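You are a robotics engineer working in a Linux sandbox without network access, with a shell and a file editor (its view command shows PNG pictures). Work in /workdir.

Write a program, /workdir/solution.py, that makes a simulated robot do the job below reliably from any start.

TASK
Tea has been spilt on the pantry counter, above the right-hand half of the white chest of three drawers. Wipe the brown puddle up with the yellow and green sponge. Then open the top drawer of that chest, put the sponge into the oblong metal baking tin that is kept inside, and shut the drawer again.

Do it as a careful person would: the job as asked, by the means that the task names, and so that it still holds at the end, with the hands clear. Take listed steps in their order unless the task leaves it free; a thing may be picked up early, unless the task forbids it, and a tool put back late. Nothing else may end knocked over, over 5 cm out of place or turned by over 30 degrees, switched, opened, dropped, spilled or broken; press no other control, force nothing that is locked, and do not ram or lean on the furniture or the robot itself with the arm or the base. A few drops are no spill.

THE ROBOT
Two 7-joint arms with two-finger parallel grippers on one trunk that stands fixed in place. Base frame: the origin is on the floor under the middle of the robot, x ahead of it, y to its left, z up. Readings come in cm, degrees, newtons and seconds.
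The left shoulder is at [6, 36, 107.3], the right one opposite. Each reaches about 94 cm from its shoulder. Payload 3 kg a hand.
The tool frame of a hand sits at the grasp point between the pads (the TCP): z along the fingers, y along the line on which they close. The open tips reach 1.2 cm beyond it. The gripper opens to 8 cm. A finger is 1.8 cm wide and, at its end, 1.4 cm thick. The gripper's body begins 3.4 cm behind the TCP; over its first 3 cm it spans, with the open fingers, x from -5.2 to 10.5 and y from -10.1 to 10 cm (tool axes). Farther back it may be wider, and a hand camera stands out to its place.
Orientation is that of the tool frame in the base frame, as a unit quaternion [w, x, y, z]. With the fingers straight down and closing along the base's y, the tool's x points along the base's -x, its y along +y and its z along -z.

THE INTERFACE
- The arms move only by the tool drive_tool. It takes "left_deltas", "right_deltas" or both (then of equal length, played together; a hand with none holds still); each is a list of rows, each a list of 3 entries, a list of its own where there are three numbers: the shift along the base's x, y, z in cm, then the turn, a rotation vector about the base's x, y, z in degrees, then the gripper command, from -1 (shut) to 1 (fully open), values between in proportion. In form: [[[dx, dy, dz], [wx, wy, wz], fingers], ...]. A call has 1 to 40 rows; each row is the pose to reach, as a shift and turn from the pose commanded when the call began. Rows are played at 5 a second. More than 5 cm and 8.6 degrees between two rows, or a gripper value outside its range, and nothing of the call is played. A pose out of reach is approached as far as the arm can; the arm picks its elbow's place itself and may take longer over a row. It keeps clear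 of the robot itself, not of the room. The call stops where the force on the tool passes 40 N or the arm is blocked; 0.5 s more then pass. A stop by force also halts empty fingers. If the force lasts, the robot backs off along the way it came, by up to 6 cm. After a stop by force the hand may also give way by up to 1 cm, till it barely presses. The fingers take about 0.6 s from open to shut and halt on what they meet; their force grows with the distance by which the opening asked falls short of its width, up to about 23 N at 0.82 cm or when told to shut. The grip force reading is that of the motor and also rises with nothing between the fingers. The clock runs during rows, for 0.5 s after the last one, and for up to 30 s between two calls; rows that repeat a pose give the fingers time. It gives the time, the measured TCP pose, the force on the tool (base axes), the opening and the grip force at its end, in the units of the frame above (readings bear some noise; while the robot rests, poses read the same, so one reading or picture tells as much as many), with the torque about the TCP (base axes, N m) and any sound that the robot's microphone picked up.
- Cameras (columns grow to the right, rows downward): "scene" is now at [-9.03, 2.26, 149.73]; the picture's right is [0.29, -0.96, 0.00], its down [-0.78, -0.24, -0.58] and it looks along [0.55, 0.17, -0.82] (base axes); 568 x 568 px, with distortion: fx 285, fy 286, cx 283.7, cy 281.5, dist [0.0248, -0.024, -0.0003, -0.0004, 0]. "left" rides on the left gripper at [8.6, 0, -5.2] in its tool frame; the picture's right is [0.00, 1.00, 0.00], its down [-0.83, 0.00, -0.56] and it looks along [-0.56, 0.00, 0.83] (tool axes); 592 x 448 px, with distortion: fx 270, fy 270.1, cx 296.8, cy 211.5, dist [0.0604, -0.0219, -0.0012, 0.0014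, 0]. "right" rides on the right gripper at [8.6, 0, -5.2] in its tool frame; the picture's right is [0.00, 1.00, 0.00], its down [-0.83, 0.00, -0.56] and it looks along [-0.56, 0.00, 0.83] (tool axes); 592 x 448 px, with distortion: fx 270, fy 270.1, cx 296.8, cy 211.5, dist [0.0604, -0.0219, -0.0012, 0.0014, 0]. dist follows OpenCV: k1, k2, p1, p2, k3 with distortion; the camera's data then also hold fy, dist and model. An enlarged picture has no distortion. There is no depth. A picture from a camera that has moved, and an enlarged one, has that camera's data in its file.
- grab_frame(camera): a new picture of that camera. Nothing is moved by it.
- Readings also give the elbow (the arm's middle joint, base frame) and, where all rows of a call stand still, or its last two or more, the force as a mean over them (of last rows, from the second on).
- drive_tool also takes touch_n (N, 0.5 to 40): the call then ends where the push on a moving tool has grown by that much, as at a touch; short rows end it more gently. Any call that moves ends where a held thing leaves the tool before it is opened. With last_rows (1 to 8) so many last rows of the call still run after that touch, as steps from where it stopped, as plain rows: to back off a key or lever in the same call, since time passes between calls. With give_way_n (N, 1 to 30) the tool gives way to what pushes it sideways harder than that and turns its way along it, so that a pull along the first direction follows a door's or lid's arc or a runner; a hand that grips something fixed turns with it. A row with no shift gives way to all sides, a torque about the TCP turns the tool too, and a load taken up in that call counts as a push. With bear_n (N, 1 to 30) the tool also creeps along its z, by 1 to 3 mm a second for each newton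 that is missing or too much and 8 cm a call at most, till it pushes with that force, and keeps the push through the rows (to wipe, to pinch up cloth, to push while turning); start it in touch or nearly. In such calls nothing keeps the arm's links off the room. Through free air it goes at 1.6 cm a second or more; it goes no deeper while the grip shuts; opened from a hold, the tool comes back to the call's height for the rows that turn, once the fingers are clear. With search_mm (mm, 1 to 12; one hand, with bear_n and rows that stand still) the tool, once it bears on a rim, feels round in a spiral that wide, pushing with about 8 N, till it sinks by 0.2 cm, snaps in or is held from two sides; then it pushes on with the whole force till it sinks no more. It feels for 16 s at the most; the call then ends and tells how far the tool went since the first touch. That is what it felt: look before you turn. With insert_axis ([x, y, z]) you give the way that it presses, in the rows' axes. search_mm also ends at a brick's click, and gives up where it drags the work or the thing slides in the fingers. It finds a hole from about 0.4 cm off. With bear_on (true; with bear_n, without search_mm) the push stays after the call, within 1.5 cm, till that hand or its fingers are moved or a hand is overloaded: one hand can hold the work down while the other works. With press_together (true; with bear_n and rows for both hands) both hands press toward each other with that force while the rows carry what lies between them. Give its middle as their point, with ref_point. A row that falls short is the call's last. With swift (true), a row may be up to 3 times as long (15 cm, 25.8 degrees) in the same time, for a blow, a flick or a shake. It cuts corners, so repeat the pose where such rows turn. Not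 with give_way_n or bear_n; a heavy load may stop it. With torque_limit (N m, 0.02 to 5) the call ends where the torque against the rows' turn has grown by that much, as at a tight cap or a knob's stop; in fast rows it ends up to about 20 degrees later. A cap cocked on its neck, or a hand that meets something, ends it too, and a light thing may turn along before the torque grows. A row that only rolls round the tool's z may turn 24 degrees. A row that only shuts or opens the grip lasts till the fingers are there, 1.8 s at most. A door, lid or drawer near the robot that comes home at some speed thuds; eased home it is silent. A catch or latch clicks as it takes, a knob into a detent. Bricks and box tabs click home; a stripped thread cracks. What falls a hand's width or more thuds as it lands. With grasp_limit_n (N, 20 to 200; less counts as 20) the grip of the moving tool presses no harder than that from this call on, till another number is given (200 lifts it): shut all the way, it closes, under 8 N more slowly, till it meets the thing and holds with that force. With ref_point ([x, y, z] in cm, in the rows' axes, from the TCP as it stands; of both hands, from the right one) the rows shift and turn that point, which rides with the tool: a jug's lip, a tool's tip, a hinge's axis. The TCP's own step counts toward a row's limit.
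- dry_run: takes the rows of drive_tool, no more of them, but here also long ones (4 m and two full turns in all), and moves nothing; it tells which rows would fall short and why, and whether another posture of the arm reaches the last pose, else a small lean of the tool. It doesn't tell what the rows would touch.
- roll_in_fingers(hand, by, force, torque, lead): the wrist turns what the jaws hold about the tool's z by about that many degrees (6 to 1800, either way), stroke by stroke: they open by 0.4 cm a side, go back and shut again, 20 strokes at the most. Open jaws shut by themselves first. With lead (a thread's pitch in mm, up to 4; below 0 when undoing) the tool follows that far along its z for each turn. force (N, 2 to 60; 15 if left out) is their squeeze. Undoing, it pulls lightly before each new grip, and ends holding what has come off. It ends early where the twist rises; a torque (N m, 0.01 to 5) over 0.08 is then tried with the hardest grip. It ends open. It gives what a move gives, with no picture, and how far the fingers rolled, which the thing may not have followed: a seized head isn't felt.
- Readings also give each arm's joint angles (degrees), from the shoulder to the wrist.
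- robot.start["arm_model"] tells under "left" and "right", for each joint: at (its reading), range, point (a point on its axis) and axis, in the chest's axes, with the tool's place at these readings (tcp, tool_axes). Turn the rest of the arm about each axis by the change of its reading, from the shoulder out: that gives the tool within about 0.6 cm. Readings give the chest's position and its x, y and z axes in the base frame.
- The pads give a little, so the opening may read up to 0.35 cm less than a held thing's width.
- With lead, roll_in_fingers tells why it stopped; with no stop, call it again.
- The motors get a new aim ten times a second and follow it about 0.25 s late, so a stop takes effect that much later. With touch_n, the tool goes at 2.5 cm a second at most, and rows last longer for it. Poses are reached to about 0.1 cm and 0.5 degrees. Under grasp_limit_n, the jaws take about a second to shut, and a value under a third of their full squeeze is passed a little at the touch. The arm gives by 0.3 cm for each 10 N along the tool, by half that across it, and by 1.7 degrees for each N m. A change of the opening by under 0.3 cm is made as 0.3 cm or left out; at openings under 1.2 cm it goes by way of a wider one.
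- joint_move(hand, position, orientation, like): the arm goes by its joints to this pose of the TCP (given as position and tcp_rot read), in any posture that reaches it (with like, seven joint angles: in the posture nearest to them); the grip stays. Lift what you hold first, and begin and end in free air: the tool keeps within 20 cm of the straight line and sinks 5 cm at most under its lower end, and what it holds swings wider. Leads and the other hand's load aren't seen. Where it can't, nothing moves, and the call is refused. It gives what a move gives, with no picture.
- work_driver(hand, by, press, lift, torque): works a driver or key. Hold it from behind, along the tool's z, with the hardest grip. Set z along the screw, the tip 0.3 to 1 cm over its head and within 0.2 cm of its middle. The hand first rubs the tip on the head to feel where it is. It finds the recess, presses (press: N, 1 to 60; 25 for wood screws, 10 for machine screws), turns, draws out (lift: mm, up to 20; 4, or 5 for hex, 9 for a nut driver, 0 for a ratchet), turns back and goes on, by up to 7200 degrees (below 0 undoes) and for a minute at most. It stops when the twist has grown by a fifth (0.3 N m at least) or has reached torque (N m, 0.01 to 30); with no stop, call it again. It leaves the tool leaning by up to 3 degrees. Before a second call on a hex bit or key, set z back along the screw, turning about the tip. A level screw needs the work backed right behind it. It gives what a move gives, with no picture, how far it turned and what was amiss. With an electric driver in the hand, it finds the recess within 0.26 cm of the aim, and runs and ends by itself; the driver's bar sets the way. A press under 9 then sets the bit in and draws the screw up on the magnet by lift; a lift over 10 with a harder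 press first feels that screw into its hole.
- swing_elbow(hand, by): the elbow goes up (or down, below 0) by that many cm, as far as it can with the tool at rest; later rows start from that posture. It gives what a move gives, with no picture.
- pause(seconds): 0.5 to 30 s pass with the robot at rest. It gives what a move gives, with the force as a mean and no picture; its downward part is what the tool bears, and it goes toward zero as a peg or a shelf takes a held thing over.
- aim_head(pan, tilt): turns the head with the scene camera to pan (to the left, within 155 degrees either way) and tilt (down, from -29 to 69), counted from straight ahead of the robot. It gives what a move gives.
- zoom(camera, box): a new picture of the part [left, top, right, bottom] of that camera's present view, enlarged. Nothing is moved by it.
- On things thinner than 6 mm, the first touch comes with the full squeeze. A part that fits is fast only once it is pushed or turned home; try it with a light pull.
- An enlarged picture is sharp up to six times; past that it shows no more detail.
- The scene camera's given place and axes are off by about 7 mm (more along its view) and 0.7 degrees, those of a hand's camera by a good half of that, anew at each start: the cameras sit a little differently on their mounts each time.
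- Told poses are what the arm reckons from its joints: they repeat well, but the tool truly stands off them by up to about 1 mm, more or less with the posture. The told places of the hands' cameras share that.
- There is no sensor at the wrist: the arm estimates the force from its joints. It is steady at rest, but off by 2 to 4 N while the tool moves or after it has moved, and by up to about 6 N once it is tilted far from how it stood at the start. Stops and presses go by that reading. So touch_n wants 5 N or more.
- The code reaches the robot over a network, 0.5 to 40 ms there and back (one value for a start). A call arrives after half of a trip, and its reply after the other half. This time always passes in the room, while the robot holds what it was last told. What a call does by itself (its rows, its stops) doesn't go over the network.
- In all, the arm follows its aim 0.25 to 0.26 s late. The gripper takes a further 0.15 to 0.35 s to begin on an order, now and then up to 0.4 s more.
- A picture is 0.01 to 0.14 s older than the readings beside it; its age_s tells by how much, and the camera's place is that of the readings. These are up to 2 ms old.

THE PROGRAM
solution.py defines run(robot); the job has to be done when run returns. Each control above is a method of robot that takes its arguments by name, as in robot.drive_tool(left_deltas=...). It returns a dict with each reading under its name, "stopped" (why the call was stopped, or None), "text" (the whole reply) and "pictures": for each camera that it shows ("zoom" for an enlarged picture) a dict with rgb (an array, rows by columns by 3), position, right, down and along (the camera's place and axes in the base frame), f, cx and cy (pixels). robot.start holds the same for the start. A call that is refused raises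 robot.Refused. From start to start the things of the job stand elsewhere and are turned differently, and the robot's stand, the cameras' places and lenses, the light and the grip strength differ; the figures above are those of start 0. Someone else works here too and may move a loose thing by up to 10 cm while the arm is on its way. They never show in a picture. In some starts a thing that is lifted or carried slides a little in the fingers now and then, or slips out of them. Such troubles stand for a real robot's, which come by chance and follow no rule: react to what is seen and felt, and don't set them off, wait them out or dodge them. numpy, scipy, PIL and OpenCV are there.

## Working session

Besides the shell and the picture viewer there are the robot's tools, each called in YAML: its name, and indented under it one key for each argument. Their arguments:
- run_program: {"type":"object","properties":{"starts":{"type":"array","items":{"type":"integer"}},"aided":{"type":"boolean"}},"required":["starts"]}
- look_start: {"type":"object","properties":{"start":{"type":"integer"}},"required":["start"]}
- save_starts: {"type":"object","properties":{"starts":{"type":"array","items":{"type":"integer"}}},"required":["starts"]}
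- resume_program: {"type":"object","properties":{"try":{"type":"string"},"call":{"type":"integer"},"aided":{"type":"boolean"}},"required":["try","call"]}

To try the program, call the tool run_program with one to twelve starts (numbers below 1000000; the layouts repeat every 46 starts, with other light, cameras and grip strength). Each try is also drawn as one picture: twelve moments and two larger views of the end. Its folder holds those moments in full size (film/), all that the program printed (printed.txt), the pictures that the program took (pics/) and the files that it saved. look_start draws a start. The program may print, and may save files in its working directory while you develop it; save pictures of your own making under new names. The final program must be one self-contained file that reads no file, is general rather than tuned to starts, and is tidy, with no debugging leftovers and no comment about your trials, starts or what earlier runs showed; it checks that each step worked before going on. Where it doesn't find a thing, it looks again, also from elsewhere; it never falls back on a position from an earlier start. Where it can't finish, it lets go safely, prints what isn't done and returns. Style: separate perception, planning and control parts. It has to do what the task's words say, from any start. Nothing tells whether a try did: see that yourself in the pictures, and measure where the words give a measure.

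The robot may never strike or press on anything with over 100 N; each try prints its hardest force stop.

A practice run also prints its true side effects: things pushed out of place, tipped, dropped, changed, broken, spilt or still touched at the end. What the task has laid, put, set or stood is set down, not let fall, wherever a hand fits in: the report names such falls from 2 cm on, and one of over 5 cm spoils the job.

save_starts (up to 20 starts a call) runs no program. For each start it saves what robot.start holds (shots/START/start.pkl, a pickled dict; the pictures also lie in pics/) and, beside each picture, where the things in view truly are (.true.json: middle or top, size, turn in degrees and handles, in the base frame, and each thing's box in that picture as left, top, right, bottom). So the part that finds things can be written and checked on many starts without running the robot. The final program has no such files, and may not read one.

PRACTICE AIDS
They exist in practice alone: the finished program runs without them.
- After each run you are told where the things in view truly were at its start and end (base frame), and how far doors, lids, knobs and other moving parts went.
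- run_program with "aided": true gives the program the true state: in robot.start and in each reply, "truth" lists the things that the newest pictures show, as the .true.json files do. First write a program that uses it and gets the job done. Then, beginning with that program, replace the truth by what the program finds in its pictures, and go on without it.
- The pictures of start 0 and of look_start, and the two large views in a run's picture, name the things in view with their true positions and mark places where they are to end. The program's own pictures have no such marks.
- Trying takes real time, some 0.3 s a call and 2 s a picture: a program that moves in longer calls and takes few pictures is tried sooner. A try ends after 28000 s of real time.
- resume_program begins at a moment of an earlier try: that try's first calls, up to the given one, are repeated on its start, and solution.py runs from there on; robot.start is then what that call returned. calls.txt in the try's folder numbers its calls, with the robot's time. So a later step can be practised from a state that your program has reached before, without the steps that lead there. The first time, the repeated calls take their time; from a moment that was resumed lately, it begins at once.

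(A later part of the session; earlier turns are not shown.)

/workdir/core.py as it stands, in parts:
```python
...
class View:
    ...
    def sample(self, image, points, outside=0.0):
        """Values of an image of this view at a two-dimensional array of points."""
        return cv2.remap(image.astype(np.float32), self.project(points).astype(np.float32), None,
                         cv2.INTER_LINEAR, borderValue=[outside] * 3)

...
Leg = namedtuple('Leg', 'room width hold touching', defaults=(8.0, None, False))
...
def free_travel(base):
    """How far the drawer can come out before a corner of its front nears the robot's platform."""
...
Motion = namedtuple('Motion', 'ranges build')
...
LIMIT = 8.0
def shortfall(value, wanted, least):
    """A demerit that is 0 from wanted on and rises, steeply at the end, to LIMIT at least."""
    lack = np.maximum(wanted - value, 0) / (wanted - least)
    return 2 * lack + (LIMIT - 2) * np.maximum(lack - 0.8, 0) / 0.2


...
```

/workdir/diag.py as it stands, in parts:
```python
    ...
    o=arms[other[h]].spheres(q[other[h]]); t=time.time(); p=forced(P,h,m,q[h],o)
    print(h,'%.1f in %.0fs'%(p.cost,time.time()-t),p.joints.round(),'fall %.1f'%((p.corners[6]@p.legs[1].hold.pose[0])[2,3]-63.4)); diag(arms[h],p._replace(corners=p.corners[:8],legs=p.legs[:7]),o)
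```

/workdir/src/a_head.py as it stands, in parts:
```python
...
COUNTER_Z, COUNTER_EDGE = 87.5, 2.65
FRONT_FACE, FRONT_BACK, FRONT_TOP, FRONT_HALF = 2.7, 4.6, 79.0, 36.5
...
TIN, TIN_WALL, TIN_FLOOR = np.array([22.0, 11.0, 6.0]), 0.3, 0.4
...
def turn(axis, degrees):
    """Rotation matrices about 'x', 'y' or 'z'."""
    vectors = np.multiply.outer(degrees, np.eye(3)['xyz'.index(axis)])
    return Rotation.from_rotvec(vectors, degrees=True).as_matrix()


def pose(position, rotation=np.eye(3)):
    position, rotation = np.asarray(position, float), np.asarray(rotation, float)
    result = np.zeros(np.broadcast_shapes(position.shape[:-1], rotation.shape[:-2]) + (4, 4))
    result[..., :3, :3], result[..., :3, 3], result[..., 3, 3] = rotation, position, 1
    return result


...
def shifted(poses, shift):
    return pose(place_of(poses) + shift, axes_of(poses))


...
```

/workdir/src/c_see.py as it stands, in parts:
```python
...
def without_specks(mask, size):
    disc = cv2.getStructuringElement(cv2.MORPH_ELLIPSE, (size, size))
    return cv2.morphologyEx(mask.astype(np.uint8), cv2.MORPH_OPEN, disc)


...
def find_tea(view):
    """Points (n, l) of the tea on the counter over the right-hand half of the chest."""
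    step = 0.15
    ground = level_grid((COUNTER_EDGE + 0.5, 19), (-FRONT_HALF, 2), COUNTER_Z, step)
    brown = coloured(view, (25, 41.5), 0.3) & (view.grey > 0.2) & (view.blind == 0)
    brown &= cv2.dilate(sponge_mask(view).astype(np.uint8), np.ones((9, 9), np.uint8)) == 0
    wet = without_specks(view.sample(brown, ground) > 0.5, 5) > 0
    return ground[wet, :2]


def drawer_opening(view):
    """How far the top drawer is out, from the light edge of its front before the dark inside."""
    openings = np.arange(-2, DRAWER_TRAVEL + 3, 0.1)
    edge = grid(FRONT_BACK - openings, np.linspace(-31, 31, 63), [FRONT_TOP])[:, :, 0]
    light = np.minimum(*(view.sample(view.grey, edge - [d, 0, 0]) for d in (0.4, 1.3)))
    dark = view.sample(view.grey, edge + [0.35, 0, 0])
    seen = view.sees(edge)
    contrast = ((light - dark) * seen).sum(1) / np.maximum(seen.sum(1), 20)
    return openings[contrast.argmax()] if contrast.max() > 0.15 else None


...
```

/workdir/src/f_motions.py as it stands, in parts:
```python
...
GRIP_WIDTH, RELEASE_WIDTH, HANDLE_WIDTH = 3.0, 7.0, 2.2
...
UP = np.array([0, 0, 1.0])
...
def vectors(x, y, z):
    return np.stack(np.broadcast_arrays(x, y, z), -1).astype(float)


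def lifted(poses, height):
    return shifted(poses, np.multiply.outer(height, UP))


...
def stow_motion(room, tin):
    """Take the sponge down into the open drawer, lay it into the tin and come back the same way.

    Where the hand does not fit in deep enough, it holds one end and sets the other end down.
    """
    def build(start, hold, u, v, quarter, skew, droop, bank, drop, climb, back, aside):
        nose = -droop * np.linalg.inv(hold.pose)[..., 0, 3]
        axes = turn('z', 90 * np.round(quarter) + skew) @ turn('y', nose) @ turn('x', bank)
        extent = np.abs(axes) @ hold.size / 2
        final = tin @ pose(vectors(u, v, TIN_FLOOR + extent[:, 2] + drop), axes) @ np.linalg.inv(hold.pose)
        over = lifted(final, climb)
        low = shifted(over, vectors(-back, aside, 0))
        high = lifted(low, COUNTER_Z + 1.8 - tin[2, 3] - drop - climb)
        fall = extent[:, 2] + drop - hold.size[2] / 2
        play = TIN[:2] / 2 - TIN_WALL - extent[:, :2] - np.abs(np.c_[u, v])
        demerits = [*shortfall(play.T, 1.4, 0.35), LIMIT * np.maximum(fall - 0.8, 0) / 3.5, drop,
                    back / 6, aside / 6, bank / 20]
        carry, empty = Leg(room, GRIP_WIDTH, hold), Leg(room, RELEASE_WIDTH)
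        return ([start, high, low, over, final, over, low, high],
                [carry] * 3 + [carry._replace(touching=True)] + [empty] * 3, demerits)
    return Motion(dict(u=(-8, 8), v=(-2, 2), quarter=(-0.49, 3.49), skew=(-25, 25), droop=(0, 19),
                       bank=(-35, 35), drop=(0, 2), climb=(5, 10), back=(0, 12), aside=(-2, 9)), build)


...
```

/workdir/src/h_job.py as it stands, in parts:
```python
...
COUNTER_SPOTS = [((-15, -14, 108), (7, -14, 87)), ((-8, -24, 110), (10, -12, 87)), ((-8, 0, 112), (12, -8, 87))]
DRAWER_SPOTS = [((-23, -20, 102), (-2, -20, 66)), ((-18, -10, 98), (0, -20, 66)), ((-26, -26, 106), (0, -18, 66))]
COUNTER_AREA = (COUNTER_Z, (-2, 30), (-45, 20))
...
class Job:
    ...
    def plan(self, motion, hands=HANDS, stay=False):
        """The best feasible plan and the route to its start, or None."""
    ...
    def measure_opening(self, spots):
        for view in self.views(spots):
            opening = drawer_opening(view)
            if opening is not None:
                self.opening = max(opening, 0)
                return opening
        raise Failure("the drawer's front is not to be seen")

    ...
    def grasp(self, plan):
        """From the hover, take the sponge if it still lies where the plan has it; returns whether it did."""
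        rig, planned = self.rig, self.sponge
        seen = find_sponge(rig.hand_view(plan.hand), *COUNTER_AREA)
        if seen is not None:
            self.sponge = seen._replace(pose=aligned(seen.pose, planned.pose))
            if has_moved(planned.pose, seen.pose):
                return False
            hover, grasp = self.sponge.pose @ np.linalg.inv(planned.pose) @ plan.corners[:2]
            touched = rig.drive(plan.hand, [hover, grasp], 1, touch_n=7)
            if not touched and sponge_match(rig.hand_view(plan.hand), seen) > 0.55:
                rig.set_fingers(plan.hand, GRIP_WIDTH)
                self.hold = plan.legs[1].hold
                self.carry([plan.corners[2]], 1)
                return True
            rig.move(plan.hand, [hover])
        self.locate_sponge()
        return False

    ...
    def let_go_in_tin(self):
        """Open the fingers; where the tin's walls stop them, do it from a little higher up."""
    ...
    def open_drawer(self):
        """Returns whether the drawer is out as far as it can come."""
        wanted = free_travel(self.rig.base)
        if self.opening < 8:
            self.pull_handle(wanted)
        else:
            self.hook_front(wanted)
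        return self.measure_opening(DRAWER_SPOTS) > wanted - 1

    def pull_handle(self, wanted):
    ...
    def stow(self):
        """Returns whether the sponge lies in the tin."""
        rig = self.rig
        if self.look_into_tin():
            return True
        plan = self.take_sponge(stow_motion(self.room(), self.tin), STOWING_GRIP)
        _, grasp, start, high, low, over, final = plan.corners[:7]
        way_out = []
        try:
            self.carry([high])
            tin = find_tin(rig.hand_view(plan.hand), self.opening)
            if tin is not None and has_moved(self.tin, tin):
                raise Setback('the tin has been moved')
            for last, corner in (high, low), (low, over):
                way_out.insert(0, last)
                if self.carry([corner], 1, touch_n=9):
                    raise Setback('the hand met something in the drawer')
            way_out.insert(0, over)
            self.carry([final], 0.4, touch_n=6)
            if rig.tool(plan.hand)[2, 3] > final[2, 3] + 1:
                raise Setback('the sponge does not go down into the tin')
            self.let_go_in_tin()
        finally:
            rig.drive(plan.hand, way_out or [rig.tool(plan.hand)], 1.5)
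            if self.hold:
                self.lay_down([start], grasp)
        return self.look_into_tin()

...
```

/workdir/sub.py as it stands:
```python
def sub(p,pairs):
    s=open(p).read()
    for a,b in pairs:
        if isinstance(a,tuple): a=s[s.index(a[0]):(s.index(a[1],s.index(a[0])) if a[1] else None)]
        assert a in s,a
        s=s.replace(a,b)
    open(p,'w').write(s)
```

View /workdir/v/a.png

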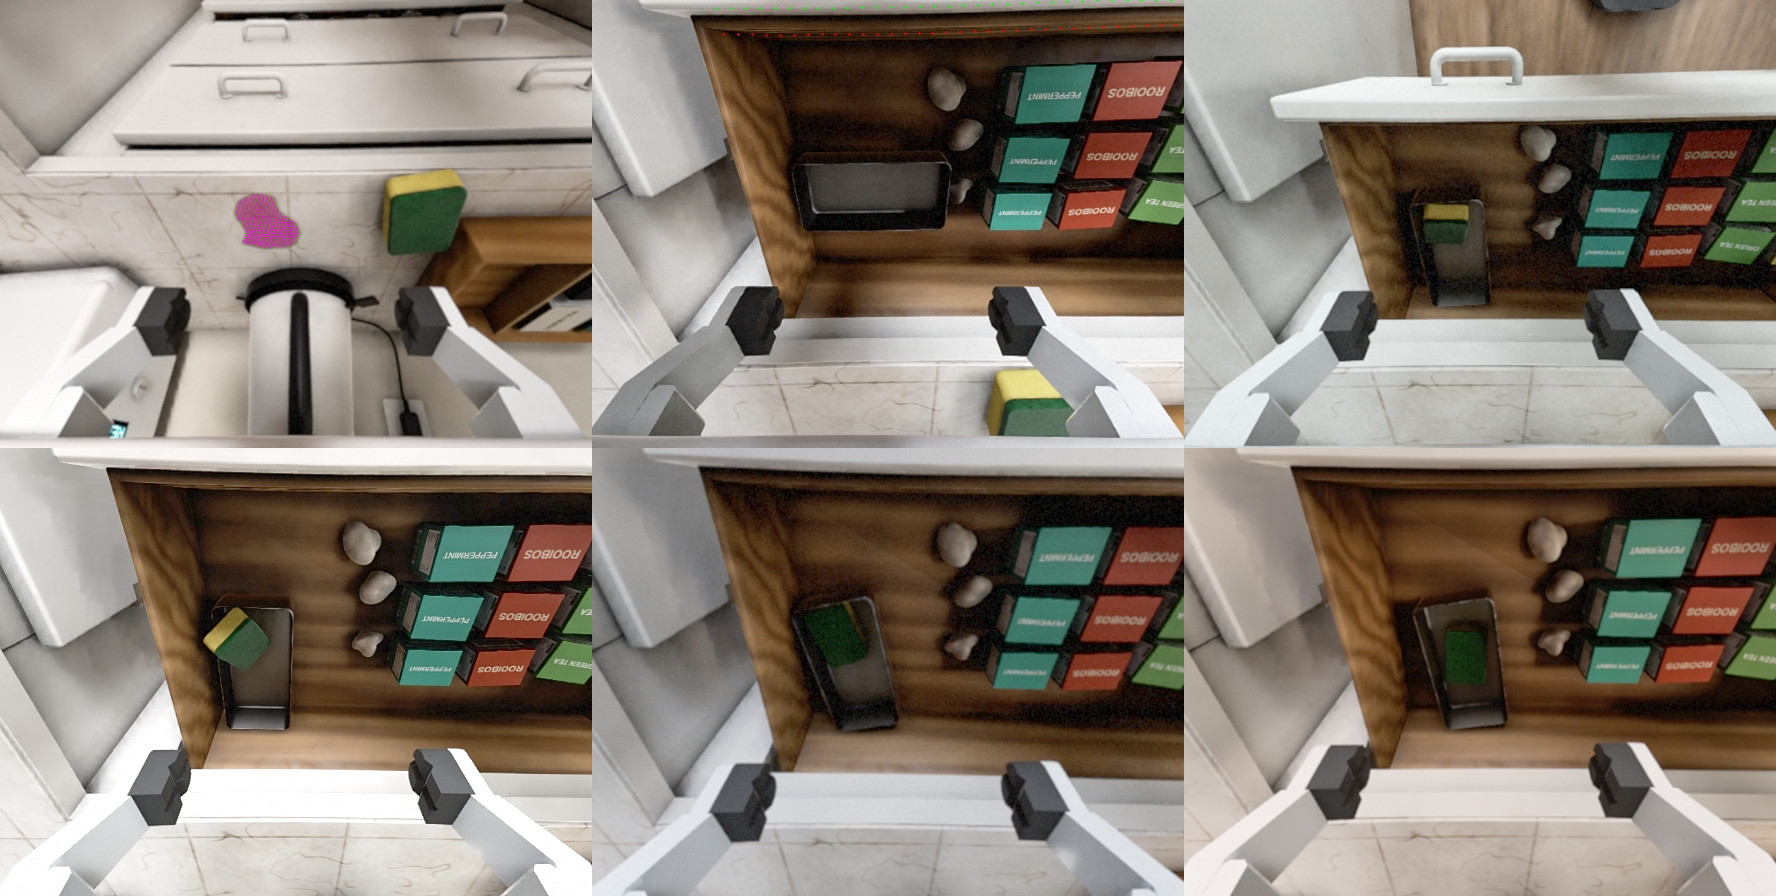

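```bash
cd /workdir; export OMP_NUM_THREADS=1; grep -B3 -A3 "left its route" runs/021_start14/trace.txt | cut -c1-200; python3 - <<'E'
from sub import sub
sub('src/c_see.py',[("(-FRONT_HALF, 2), COUNTER_Z","(-FRONT_HALF, 0), COUNTER_Z"),
("""    wet = without_specks(view.sample(brown, ground) > 0.5, 5) > 0
    return ground[wet, :2]
""","""    wet = ground[without_specks(view.sample(brown, ground) > 0.5, 5) > 0, :2]
    return wet[np.linalg.norm(wet - np.median(wet, 0), axis=1) < 11] if len(wet) else wet
"""),
("view.sample(view.grey, edge - [d, 0, 0]) for","view.sample(view.grey, edge - [d, 0, 0], outside=1) for")])
sub('src/h_job.py',[("((-23, -20, 102), (-2, -20, 66))","((-23, -20, 102), (-5, -20, 66))"),("seen) > 0.55","seen) > 0.45"),
("""        wanted = free_travel(self.rig.base)
        if self.opening < 8:""","""        wanted, before = free_travel(self.rig.base), self.opening
        if before < 8:"""),
("        return self.measure_opening(DRAWER_SPOTS) > wanted - 1\n","""        opening = self.measure_opening(DRAWER_SPOTS)
        return opening > wanted - 1 or wanted - 4 < opening < before + 0.5
"""),
("low, over, final = plan.corners[:7]","low, over, final, clear = plan.corners[:8]"),
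("            self.let_go_in_tin()\n","            self.let_go_in_tin()\n            way_out.insert(0, clear)\n")])
sub('src/f_motions.py',[(("        axes = turn('z', 90 * np.round(quarter)","    return Motion(dict(u=(-8"),'''        flat = turn('z', 90 * np.round(quarter) + skew)
        axes = flat @ turn('y', nose) @ turn('x', bank)
        extent = np.abs(axes) @ hold.size / 2
        middle = vectors(u, v, TIN_FLOOR + extent[:, 2] + drop)
        foot = -np.sign(axes[:, 2]) * hold.size / 2
        settled = middle + np.einsum('nij,nj->ni', axes - flat, foot)
        final = tin @ pose(middle, axes) @ np.linalg.inv(hold.pose)
        closing = final[:, :3, 1]
        clear = shifted(final, 3 * (UP - closing[:, 2:] * closing))
        over = lifted(final, climb)
        low = shifted(over, vectors(-back, aside, 0))
        high = lifted(low, COUNTER_Z + 1.8 - tin[2, 3] - drop - climb)
        fall = extent[:, 2] + drop - hold.size[2] / 2
        inside = TIN / 2 - TIN_WALL
        play, settled_play = inside - extent - np.abs(middle), inside - np.abs(flat) @ hold.size / 2 - np.abs(settled)
        demerits = [*shortfall(play.T[:2], 1.4, 0.35), *shortfall(settled_play.T[:2], 1.2, 0.2),
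                    LIMIT * np.maximum(fall - 0.8, 0) / 3.5, drop, back / 6, aside / 6, bank / 20]
        carry, empty = Leg(room, GRIP_WIDTH, hold), Leg(room, RELEASE_WIDTH)
        return ([start, high, low, over, final, clear, over, low, high],
                [carry] * 3 + [carry._replace(touching=True)] + [empty] * 4, demerits)
''')])
E
sed -i 's/corners=p.corners\[:8\],legs=p.legs\[:7\]/corners=p.corners[:9],legs=p.legs[:8]/' diag.py
python3 build.py; (for s in 4 13 19 20; do python3 diag.py stow $s left right; done > /tmp/d1.txt) & (for s in 6 29 24 3; do python3 diag.py stow $s left right; done > /tmp/d2.txt); wait; cat /tmp/d1.txt /tmp/d2.txt | grep -v "leg [0-467]" | sed "s/'//g"
```

```text
  view 12 #95 right views
  opening 27.900000000000027
plan right shut_drawer 4.0 in 2s (-29.1 2.7 80.4|0.39 -0.02 -0.92|-4) (-29.1 2.7 76.4|0.39 -0.02 -0.92|-4) (-26.6 2.7 76.4|0.39 -0.02 -0.92|-4) (-10.9 2.7 76.4|0.72 -0.04 -0.70|-4) (1.1 2.7 76.4|0.72 
Setback: the right arm left its route.
plan right shut_drawer 1.5 in 1s (-29.0 4.9 80.2|0.40 -0.00 -0.92|-1) (-29.0 4.9 76.2|0.40 -0.00 -0.92|-1) (-26.5 4.9 76.2|0.40 -0.00 -0.92|-1) (-10.8 4.9 76.2|0.70 -0.01 -0.72|-1) (1.2 4.9 76.2|0.70 
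  #101 follow right [[124, 27, -70, 154, -118, -6, -181]]
  #102 210s r (-29.0 4.9 80.2|0.40 -0.00 -0.92|-1) w0.0/30.3 F[1, 3, 2] q[124, 29, -69, 153, -122, -7, -176]  
tin (6.4 -22.6 61.4) z=(0.00 0.00 -1.00) head -12
    {end: -0.6, lean: 14.4, cant: 2.5, along: 1.0, depth: 0.9, rise: 4.5, u: -5.1, v: -0.2, quarter: -0.1, skew: 6.5, droop: 17.9, bank: -0.1, drop: 2.0, climb: 5.0, back: 4.1, aside: 1.0} feasible
left 72.5 in 11s [ 25.  18. -10. 113. -15.  46.  70.] fall 3.3
    leg 5 (2.2 -21.8 67.7) z=(0.53 -0.05 -0.85) head -5 fing 0.9 hand 1.6 1.6 0.6 3.4 1.1 3.2 load 0.5 arm 1.0(11) slack 16(j7) str 64.2
    {end: -0.5, lean: 20.8, cant: 0.7, along: -3.0, depth: 0.9, rise: 6.1, u: -4.3, v: 0.2, quarter: 0.1, skew: 6.6, droop: 3.3, bank: 0.4, drop: 1.9, climb: 8.3, back: 5.1, aside: 1.2} feasible
right 57.4 in 10s [44. 47. -1. 68.  2. 50. -3.] fall 2.7
    leg 5 (-0.5 -21.2 67.3) z=(0.19 -0.01 -0.98) head -6 fing 0.9 hand 2.0 0.9 0.5 4.8 3.4 1.3 load 1.0 arm 1.9(14) slack 27(j2) str 67.8
tin (6.9 -24.5 61.4) z=(0.00 0.00 -1.00) head 4
    {end: -0.5, lean: -2.6, cant: 0.0, along: 2.6, depth: 0.5, rise: 3.1, u: -5.3, v: 0.5, quarter: -0.2, skew: -7.6, droop: 19.0, bank: -12.8, drop: 0.0, climb: 7.5, back: 6.3, aside: -1.2} INFEASIBLE
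left 468.2 in 15s [ 21.  21. -11. 105.   7.  56.  51.] fall 3.3
    leg 5 (2.5 -24.2 69.3) z=(0.69 -0.26 -0.68) head -4 fing 1.2 hand 0.3 1.1 0.3 2.7 0.3 2.6 load 0.1 arm 1.7(11) slack 0(j7) str 63.4
    {end: 0.2, lean: -14.5, cant: -0.7, along: 3.2, depth: 0.8, rise: 2.2, u: -5.9, v: 0.1, quarter: 0.0, skew: 18.7, droop: 18.9, bank: -34.7, drop: 0.0, climb: 7.1, back: 3.0, aside: 2.9} feasible
right 85.5 in 15s [  51.   47.  -11.   68.   11.   52. -187.] fall 3.8
    leg 5 (1.8 -24.1 70.3) z=(0.73 -0.29 -0.61) head 10 fing 1.5 hand 0.6 1.4 0.6 3.7 1.3 1.2 load 0.4 arm 1.3(14) slack 12(j2) str 65.7
tin (0.2 -26.3 61.4) z=(0.00 0.00 -1.00) head 179
    {end: 0.9, lean: -27.7, cant: -0.0, along: 3.2, depth: 0.5, rise: 4.4, u: 4.6, v: -0.8, quarter: 1.5, skew: -4.9, droop: 19.0, bank: -26.9, drop: 0.0, climb: 8.7, back: 0.6, aside: 0.2} feasible
left 56.7 in 11s [ 10.  28.  17.  99. -44.  53. -84.] fall 3.7
    leg 5 (-3.5 -25.0 70.4) z=(0.42 -0.45 -0.79) head -21 fing 1.9 hand 1.0 1.9 2.8 4.4 1.6 3.2 load 0.7 arm 3.9(11) slack 18(j2) str 69.5
    {end: -0.6, lean: 32.1, cant: 2.2, along: -3.2, depth: 0.8, rise: 8.0, u: 1.5, v: -0.6, quarter: 2.3, skew: 5.0, droop: 8.5, bank: -32.3, drop: 1.4, climb: 6.5, back: 2.7, aside: 8.4} INFEASIBLE
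right 91.6 in 11s [ 36.  49.   1.  64.   5.  53. -12.] fall 4.5
    leg 5 (-3.8 -25.4 69.9) z=(0.18 -0.44 -0.88) head 21 fing 1.3 hand 0.6 1.8 2.3 7.6 4.9 3.2 load 0.8 arm 3.6(11) slack 28(j2) str 66.6
tin (-0.5 -25.6 61.4) z=(0.00 0.00 -1.00) head 13
    {end: -0.9, lean: 32.6, cant: 1.2, along: -3.0, depth: 0.6, rise: 2.8, u: -3.6, v: -0.0, quarter: 3.5, skew: 1.3, droop: 1.8, bank: 13.9, drop: 1.3, climb: 6.0, back: 5.5, aside: 2.3} feasible
left 63.0 in 13s [ 32.  29. -11.  95. -12.  52.  74.] fall 2.4
    leg 5 (-5.0 -23.7 67.1) z=(0.31 -0.39 -0.87) head -84 fing 0.4 hand 0.6 0.4 2.5 5.0 1.1 3.2 load 0.5 arm 3.5(11) slack 16(j2) str 69.8
    {end: -0.7, lean: 15.2, cant: -4.0, along: -3.2, depth: 0.8, rise: 3.6, u: -2.5, v: 0.6, quarter: -0.2, skew: 7.2, droop: 6.5, bank: -30.5, drop: 1.9, climb: 7.7, back: 3.1, aside: 4.7} INFEASIBLE
right 99.0 in 10s [ 50.  50. -20.  65.  16.  52. -14.] fall 4.7
    leg 5 (-5.8 -26.2 69.9) z=(0.12 -0.48 -0.87) head 28 fing 1.4 hand 0.5 1.9 3.8 6.7 3.1 3.2 load 0.8 arm 3.5(11) slack 27(j2) str 65.7
tin (-0.2 -23.4 61.4) z=(0.00 0.00 -1.00) head 4
    {end: 1.0, lean: -12.6, cant: -5.8, along: 2.9, depth: 0.5, rise: 3.4, u: -4.9, v: -0.0, quarter: 2.3, skew: -2.4, droop: 4.5, bank: 17.5, drop: 1.9, climb: 5.6, back: 2.5, aside: 6.8} feasible
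left 72.7 in 10s [  35.   32.  -16.   89.   -6.   60. -109.] fall 3.7
    leg 5 (-7.6 -23.6 68.7) z=(0.02 -0.29 -0.96) head -175 fing 1.2 hand 1.1 2.0 4.4 3.4 1.6 3.2 load 0.7 arm 4.5(11) slack 19(j2) str 70.2
    {end: -0.0, lean: 26.3, cant: -0.3, along: -3.2, depth: 1.0, rise: 6.4, u: -2.7, v: 0.3, quarter: -0.1, skew: 6.5, droop: 10.0, bank: -14.4, drop: 0.0, climb: 8.8, back: 3.1, aside: 4.3} feasible
right 34.7 in 10s [32. 49.  7. 65. -4. 52. -7.] fall 2.7
    leg 5 (-5.3 -23.6 68.3) z=(-0.04 -0.23 -0.97) head 17 fing 1.1 hand 0.7 1.2 2.1 7.3 5.4 2.4 load 1.0 arm 2.3(14) slack 25(j2) str 69.0
tin (1.7 -24.7 61.4) z=(0.00 0.00 -1.00) head -6
    {end: 0.3, lean: -20.0, cant: 0.2, along: 3.2, depth: 0.7, rise: 4.8, u: -5.1, v: 1.3, quarter: 0.3, skew: -0.2, droop: 15.0, bank: -7.0, drop: 0.0, climb: 8.3, back: 5.9, aside: 3.1} feasible
left 39.3 in 12s [  3.  21.  19. 109. -35.  48. -91.] fall 3.1
    leg 5 (-1.8 -22.9 69.4) z=(0.45 -0.16 -0.88) head -9 fing 1.1 hand 1.0 1.4 1.7 5.0 2.3 3.2 load 0.6 arm 3.6(11) slack 23(j7) str 66.8
    {end: -0.0, lean: 51.5, cant: 1.0, along: -3.1, depth: 1.0, rise: 6.6, u: -2.6, v: -0.3, quarter: -0.1, skew: -2.5, droop: 12.3, bank: -25.5, drop: 0.1, climb: 8.7, back: 3.6, aside: 4.9} feasible
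right 52.1 in 14s [ 50.  48. -16.  67.  18.  52. -13.] fall 3.4
    leg 5 (-3.0 -24.1 69.1) z=(0.23 -0.31 -0.92) head 12 fing 1.7 hand 0.6 1.4 1.6 6.7 4.0 3.2 load 1.3 arm 3.9(12) slack 28(j2) str 65.4
tin (-0.2 -22.6 61.4) z=(0.00 0.00 -1.00) head -171
    {end: -0.3, lean: 41.7, cant: -0.5, along: -3.2, depth: 0.7, rise: 2.5, u: 2.9, v: -1.1, quarter: 1.9, skew: -0.6, droop: 13.1, bank: -17.1, drop: 0.2, climb: 5.3, back: 2.6, aside: -0.4} feasible
left 50.7 in 11s [ 44.  30. -26.  97.  -1.  49.  68.] fall 3.5
    leg 5 (-5.0 -21.9 69.7) z=(0.05 -0.21 -0.98) head 20 fing 1.1 hand 2.4 1.8 2.5 7.9 6.2 3.2 load 0.6 arm 3.7(14) slack 21(j2) str 69.9
    {end: -0.6, lean: 35.2, cant: 1.4, along: -3.2, depth: 0.8, rise: 7.9, u: 0.8, v: -0.3, quarter: 2.3, skew: 6.6, droop: 7.8, bank: -12.1, drop: 0.6, climb: 6.6, back: 3.2, aside: 8.1} feasible
right 41.2 in 10s [-116.  -61.  128.   61.   54.   64.  -29.] fall 2.9
    leg 5 (-3.5 -22.9 68.3) z=(0.23 -0.11 -0.97) head 23 fing 1.4 hand 0.9 0.9 2.6 6.2 3.5 3.2 load 1.0 arm 5.6(14) slack 18(j2) str 67.1
tin (2.6 -22.0 61.4) z=(0.00 0.00 -1.00) head -90
    {end: -0.4, lean: 27.0, cant: 1.3, along: -0.6, depth: 0.8, rise: 6.6, u: -1.5, v: -0.0, quarter: 1.0, skew: -0.4, droop: 0.0, bank: 3.5, drop: 1.1, climb: 5.6, back: 4.8, aside: 0.1} feasible
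left 22.2 in 12s [  5.  16.  12. 115. -24.  46.  78.] fall 1.3
    leg 5 (2.0 -20.5 65.5) z=(0.45 0.05 -0.89) head -2 fing 2.1 hand 0.9 2.0 1.1 2.8 2.9 2.7 load 0.6 arm 1.7(11) slack 12(j7) str 65.3
    {end: -0.2, lean: 11.1, cant: -3.4, along: -3.2, depth: 0.8, rise: 5.0, u: -3.3, v: -0.1, quarter: 0.6, skew: -0.1, droop: 0.0, bank: -1.1, drop: 0.9, climb: 9.1, back: 4.6, aside: -1.3} feasible
right 28.9 in 11s [ 69.  57. -43.  61.  36.  63. -14.] fall 1.0
    leg 5 (-0.7 -18.6 65.2) z=(0.19 -0.02 -0.98) head 0 fing 0.5 hand 0.8 2.2 1.1 4.2 5.1 1.4 load 0.6 arm 2.0(14) slack 18(j2) str 67.8
```

```bash
cd /workdir && ls && wc -l src/* && cat build.py && cat src/a_head.py src/b_see.py
```

```text
__pycache__
build.py
cal.py
core.py
devlib.py
diag.py
kin.py
lv.py
mont.py
mp.py
pics
pud.py
rect.py
runs
shots
solution.py
src
src_v1
src_v2
start0
sub.py
t1.py
t2.py
t3.py
t4.py
t5.py
t6.py
tab.py
tp.py
tq.py
tt.py
v
x1.py
x2.py
x3.py
  105 src/a_head.py
  133 src/b_see.py
  113 src/c_see.py
  242 src/d_model.py
  132 src/e_search.py
  193 src/f_motions.py
  121 src/g_control.py
  380 src/h_job.py
   53 src/z_dev.py
 1472 total
import sys,glob
txt=''.join(open(f).read() for f in sorted(glob.glob('/workdir/src/[a-y]_*.py'))).rstrip()+'\n'
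open('/workdir/core.py','w').write(txt)
if len(sys.argv)>1:
    if sys.argv[1]!='final': txt+='\n\n'+open('/workdir/src/z_dev.py').read()+(open(sys.argv[1]).read() if sys.argv[1]!='dev' else '')
    open('/workdir/solution.py','w').write(txt)
"""Wipe up the tea, put the sponge into the baking tin in the top drawer and shut the drawer.

Lengths are in cm, angles in degrees, poses are 4 x 4 matrices. Unless a name says otherwise they
are in the chest's frame, which is found in the pictures: its origin lies on the floor midway under
the top drawer's two handles, n runs into the chest, l to the left and z up.
"""
from collections import namedtuple
from functools import partial
from itertools import product

import cv2
import numpy as np
from scipy.spatial.transform import Rotation

# ------------------------------------------------------------------------------------------------
# Build of the furniture and sizes of the things
# ------------------------------------------------------------------------------------------------
COUNTER_Z, COUNTER_EDGE = 87.5, 2.65
FRONT_FACE, FRONT_BACK, FRONT_TOP, FRONT_HALF = 2.7, 4.6, 79.0, 36.5
DRAWER_FLOOR, DRAWER_HALF, DRAWER_TRAVEL = 61.4, 33.5, 29.0
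SLIT_N, SLIT_Z, SLIT_HALF = 4.9, 79.5, 35.2
HANDLE_L, HANDLE_Z = 20.3, 70.2
SPONGE = np.array([9.0, 6.2, 3.2])
TIN, TIN_WALL, TIN_FLOOR = np.array([22.0, 11.0, 6.0]), 0.3, 0.4


class Failure(Exception):
    """A step cannot be finished."""


# ------------------------------------------------------------------------------------------------
# Geometry
# ------------------------------------------------------------------------------------------------
def turn(axis, degrees):
    """Rotation matrices about 'x', 'y' or 'z'."""
    vectors = np.multiply.outer(degrees, np.eye(3)['xyz'.index(axis)])
    return Rotation.from_rotvec(vectors, degrees=True).as_matrix()


def pose(position, rotation=np.eye(3)):
    position, rotation = np.asarray(position, float), np.asarray(rotation, float)
    result = np.zeros(np.broadcast_shapes(position.shape[:-1], rotation.shape[:-2]) + (4, 4))
    result[..., :3, :3], result[..., :3, 3], result[..., 3, 3] = rotation, position, 1
    return result


def place_of(poses):
    return poses[..., :3, 3]


def axes_of(poses):
    return poses[..., :3, :3]


def shifted(poses, shift):
    return pose(place_of(poses) + shift, axes_of(poses))


def apply(frame, points):
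    return np.asarray(points, float) @ axes_of(frame).T + place_of(frame)


def grid(*axes):
    """All combinations of the axes' values, with the coordinates in the last dimension."""
    return np.stack(np.meshgrid(*axes, indexing='ij'), -1).astype(float)


def difference(start, end):
    """Shift and rotation vector that lead from one pose to another."""
    relative = axes_of(end) @ np.swapaxes(axes_of(start), -1, -2)
    spin = Rotation.from_matrix(relative.reshape(-1, 3, 3)).as_rotvec(degrees=True)
    return place_of(end) - place_of(start), spin.reshape(relative.shape[:-1])


def aligned(oblong, reference):
    """Of the two poses that an oblong thing can be said to have, the one nearer to the reference."""
    return oblong @ pose([0, 0, 0], turn('z', 180 * (oblong[:3, 0] @ reference[:3, 0] < 0)))


def has_moved(before, after):
    """Whether an oblong thing lies clearly elsewhere than before."""
    shift, spin = difference(before, aligned(after, before))
    return np.linalg.norm(shift) > 1.1 or np.linalg.norm(spin) > 7


def interpolate(corners, step, angle):
    """Poses along straight legs through corners (..., k, 4, 4), and the indices of those at corners."""
    poses, ends = [corners[..., 0, :, :]], [0]
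    for leg in range(corners.shape[-3] - 1):
        start = corners[..., leg, :, :]
        shift, spin = difference(start, corners[..., leg + 1, :, :])
        count = int(np.ceil(max(np.linalg.norm(shift, axis=-1).max() / step,
                                np.linalg.norm(spin, axis=-1).max() / angle, 1)))
        for part in np.arange(1, count + 1) / count:
            rotation = Rotation.from_rotvec(spin * part, degrees=True).as_matrix()
            poses.append(pose(place_of(start) + shift * part, rotation @ axes_of(start)))
        ends.append(len(poses) - 1)
    return np.stack(poses, -3), ends


def tool_axes(yaw=0.0, pitch=0.0, roll=0.0):
    """Fingers down; pitch points them along the heading yaw, roll to the left of it."""
    return turn('z', yaw) @ turn('y', -np.asarray(pitch)) @ turn('x', roll) @ np.diag([-1., 1, -1])


# ------------------------------------------------------------------------------------------------
# Perception
# ------------------------------------------------------------------------------------------------
Sponge = namedtuple('Sponge', 'pose size')


class View:
    """A white-balanced picture, with its camera's pose in a frame of our choice."""

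    def __init__(self, picture, frame=np.eye(4)):
        self.picture = picture
        axes = np.transpose([picture['right'], picture['down'], picture['along']])
        self.camera = np.linalg.inv(frame) @ pose(picture['position'], axes)
        rgb = picture['rgb'].astype(np.float32) + 1
        level = rgb.mean(2)
        low, high = np.percentile(level, [70, 95])
        white = np.median(rgb[(level >= low) & (level <= high)], 0)
        self.rgb = rgb / white
        self.grey = self.rgb.mean(2)
        self.blind = np.zeros(level.shape, np.uint8)

    def project(self, points):
        local = apply(np.linalg.inv(self.camera), points)
        flat = local[..., :2] / np.maximum(local[..., 2:], 1e-3)
        flat = np.clip(flat, -1.6, 1.6)
        x, y = flat[..., 0], flat[..., 1]
        k1, k2, p1, p2, k3 = self.picture.get('dist', [0] * 5)
        square = x * x + y * y
        radial = 1 + square * (k1 + square * (k2 + square * k3))
        u = x * radial + 2 * p1 * x * y + p2 * (square + 2 * x * x)
        v = y * radial + 2 * p2 * x * y + p1 * (square + 2 * y * y)
        return np.stack([u * self.picture['f'] + self.picture['cx'],
                         v * self.picture.get('fy', self.picture['f']) + self.picture['cy']], -1)

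    def sample(self, image, points, outside=0.0):
        """Values of an image of this view at a two-dimensional array of points."""
        return cv2.remap(image.astype(np.float32), self.project(points).astype(np.float32), None,
                         cv2.INTER_LINEAR, borderValue=[outside] * 3)

    def sees(self, points):
        return self.sample(self.blind, points, outside=1) < 0.01

    def outline(self, corners):
        """Mask of the pixels that a convex body with these corners covers."""
        hull = cv2.convexHull(self.project(corners).astype(np.int32))
        return cv2.fillConvexPoly(np.zeros_like(self.blind), hull, 1) > 0

    def hide(self, bodies):
        """Mark convex bodies, each given by its corners, as standing in front of the scene."""
        for corners in bodies:
            self.blind[self.outline(corners)] = 1


def level_grid(n_range, l_range, z, step):
    return grid(np.arange(*n_range, step), np.arange(*l_range, step), [z])[:, :, 0]


def mount_error(view):
    """Shift of a hand camera from its told place, from where the open fingers' black pads end.

    The view is in the tool's frame.
    """
    seam = np.vstack([np.linspace([0.95, 4.86, 0.8], [0.95, 4.86, -0.5], 8),
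                      np.linspace([0.85, 4.7, -0.63], [-0.5, 4.7, -0.63], 8)])
    grey = cv2.GaussianBlur(view.grey, (0, 0), 1)
    error = np.zeros(3)
    for span, width in (1.2, 0.2), (0.25, 0.08), (0.05, 0.06):
        trials = error + grid(*[np.linspace(-span, span, 13)] * 3).reshape(-1, 1, 3)
        contrast = sum(sign * view.sample(grey, (seam + [0, sign * width, 0]) * [1, side, 1] - trials)
                       for side in (1, -1) for sign in (1, -1)).mean(1)
        error = trials[contrast.argmax(), 0]
    return error


def dark_lines(grey, width):
    """How much darker than its light surroundings each pixel of a narrow line is, from 0 to 1."""
    around = cv2.morphologyEx(grey, cv2.MORPH_CLOSE, np.ones((width, width), np.uint8))
    return (around - grey) / np.maximum(around, 0.5)


def find_chest(view):
    """The chest's pose in the view's frame, from the long black slit over its top drawer."""
    step, reach = 0.4, 130
    ground = level_grid((-reach, reach), (-reach, reach), SLIT_Z, step)
    lines = view.sample(np.where(view.blind, 0.15, dark_lines(view.grey, 7).clip(0, 0.5)), ground)
    middle = (reach / step, reach / step)
    offsets = np.abs(np.arange(-100, 101) * step)
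    slit = offsets < SLIT_HALF - 0.5
    beyond = offsets > SLIT_HALF + 1
    template = (slit / slit.sum() - 0.5 * beyond / beyond.sum())[None].astype(np.float32)
    best, chest = 0.25, None
    for yaw in np.arange(-110, 110.1, 0.5):
        spin = cv2.getRotationMatrix2D(middle, -yaw, 1)
        spin[1, 2] -= (reach + 25) / step
        score = cv2.filter2D(cv2.warpAffine(lines, spin, (len(lines), 200)), -1, template)
        row, column = np.unravel_index(score.argmax(), score.shape)
        if score[row, column] > best:
            best = score[row, column]
            rotation = turn('z', yaw)
            chest = pose(rotation @ [25 + row * step - SLIT_N, column * step - reach, 0], rotation)
    return chest


def chest_error(view):
    """The chest's true pose in the view's chest frame, from a close look at the slit, or None."""
    strip = level_grid((SLIT_N - 4, SLIT_N + 4), (-41, 41), SLIT_Z, 0.1)
    n, l = strip[:, 0, 0], strip[0, :, 1]
    grey = view.sample(view.grey, strip, outside=1)
    seen = view.sees(strip).all(0)
    depth = 1 - grey / np.maximum(np.percentile(grey, 60, axis=0), 0.1)
    weight = np.clip(depth - 0.55, 0, 1)
    centre = (weight * n[:, None]).sum(0) / (weight.sum(0) + 1e-9)
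    used = seen & (depth.max(0) > 0.7)
    for tolerance in 2.0, 0.8, 0.3:
        if used.sum() < 250:
            return None
        line = np.polyfit(l[used], centre[used], 1)
        used = seen & (depth.max(0) > 0.7) & (np.abs(np.polyval(line, l) - centre) < tolerance)
    on_line = np.abs(n[:, None] - np.polyval(line, l)) < 0.25
    profile = (depth * on_line).sum(0) / np.maximum(on_line.sum(0), 1)
    rise = np.convolve(profile, np.r_[np.ones(8), 0, -np.ones(8)] / 8, 'same')
    whole = np.convolve(seen, np.ones(17), 'same') > 16
    ends = []
    for side in 1, -1:
        strength = -side * rise * (whole & (np.abs(l - side * SLIT_HALF) < 4.5))
        if strength.max() > 0.4:
            ends.append(l[strength.argmax()] - side * SLIT_HALF)
    if not ends:
        return None
    rotation = turn('z', -np.degrees(np.arctan(line[0])))
    return pose([np.polyval(line, np.mean(ends)) - SLIT_N, np.mean(ends), 0], rotation)
```

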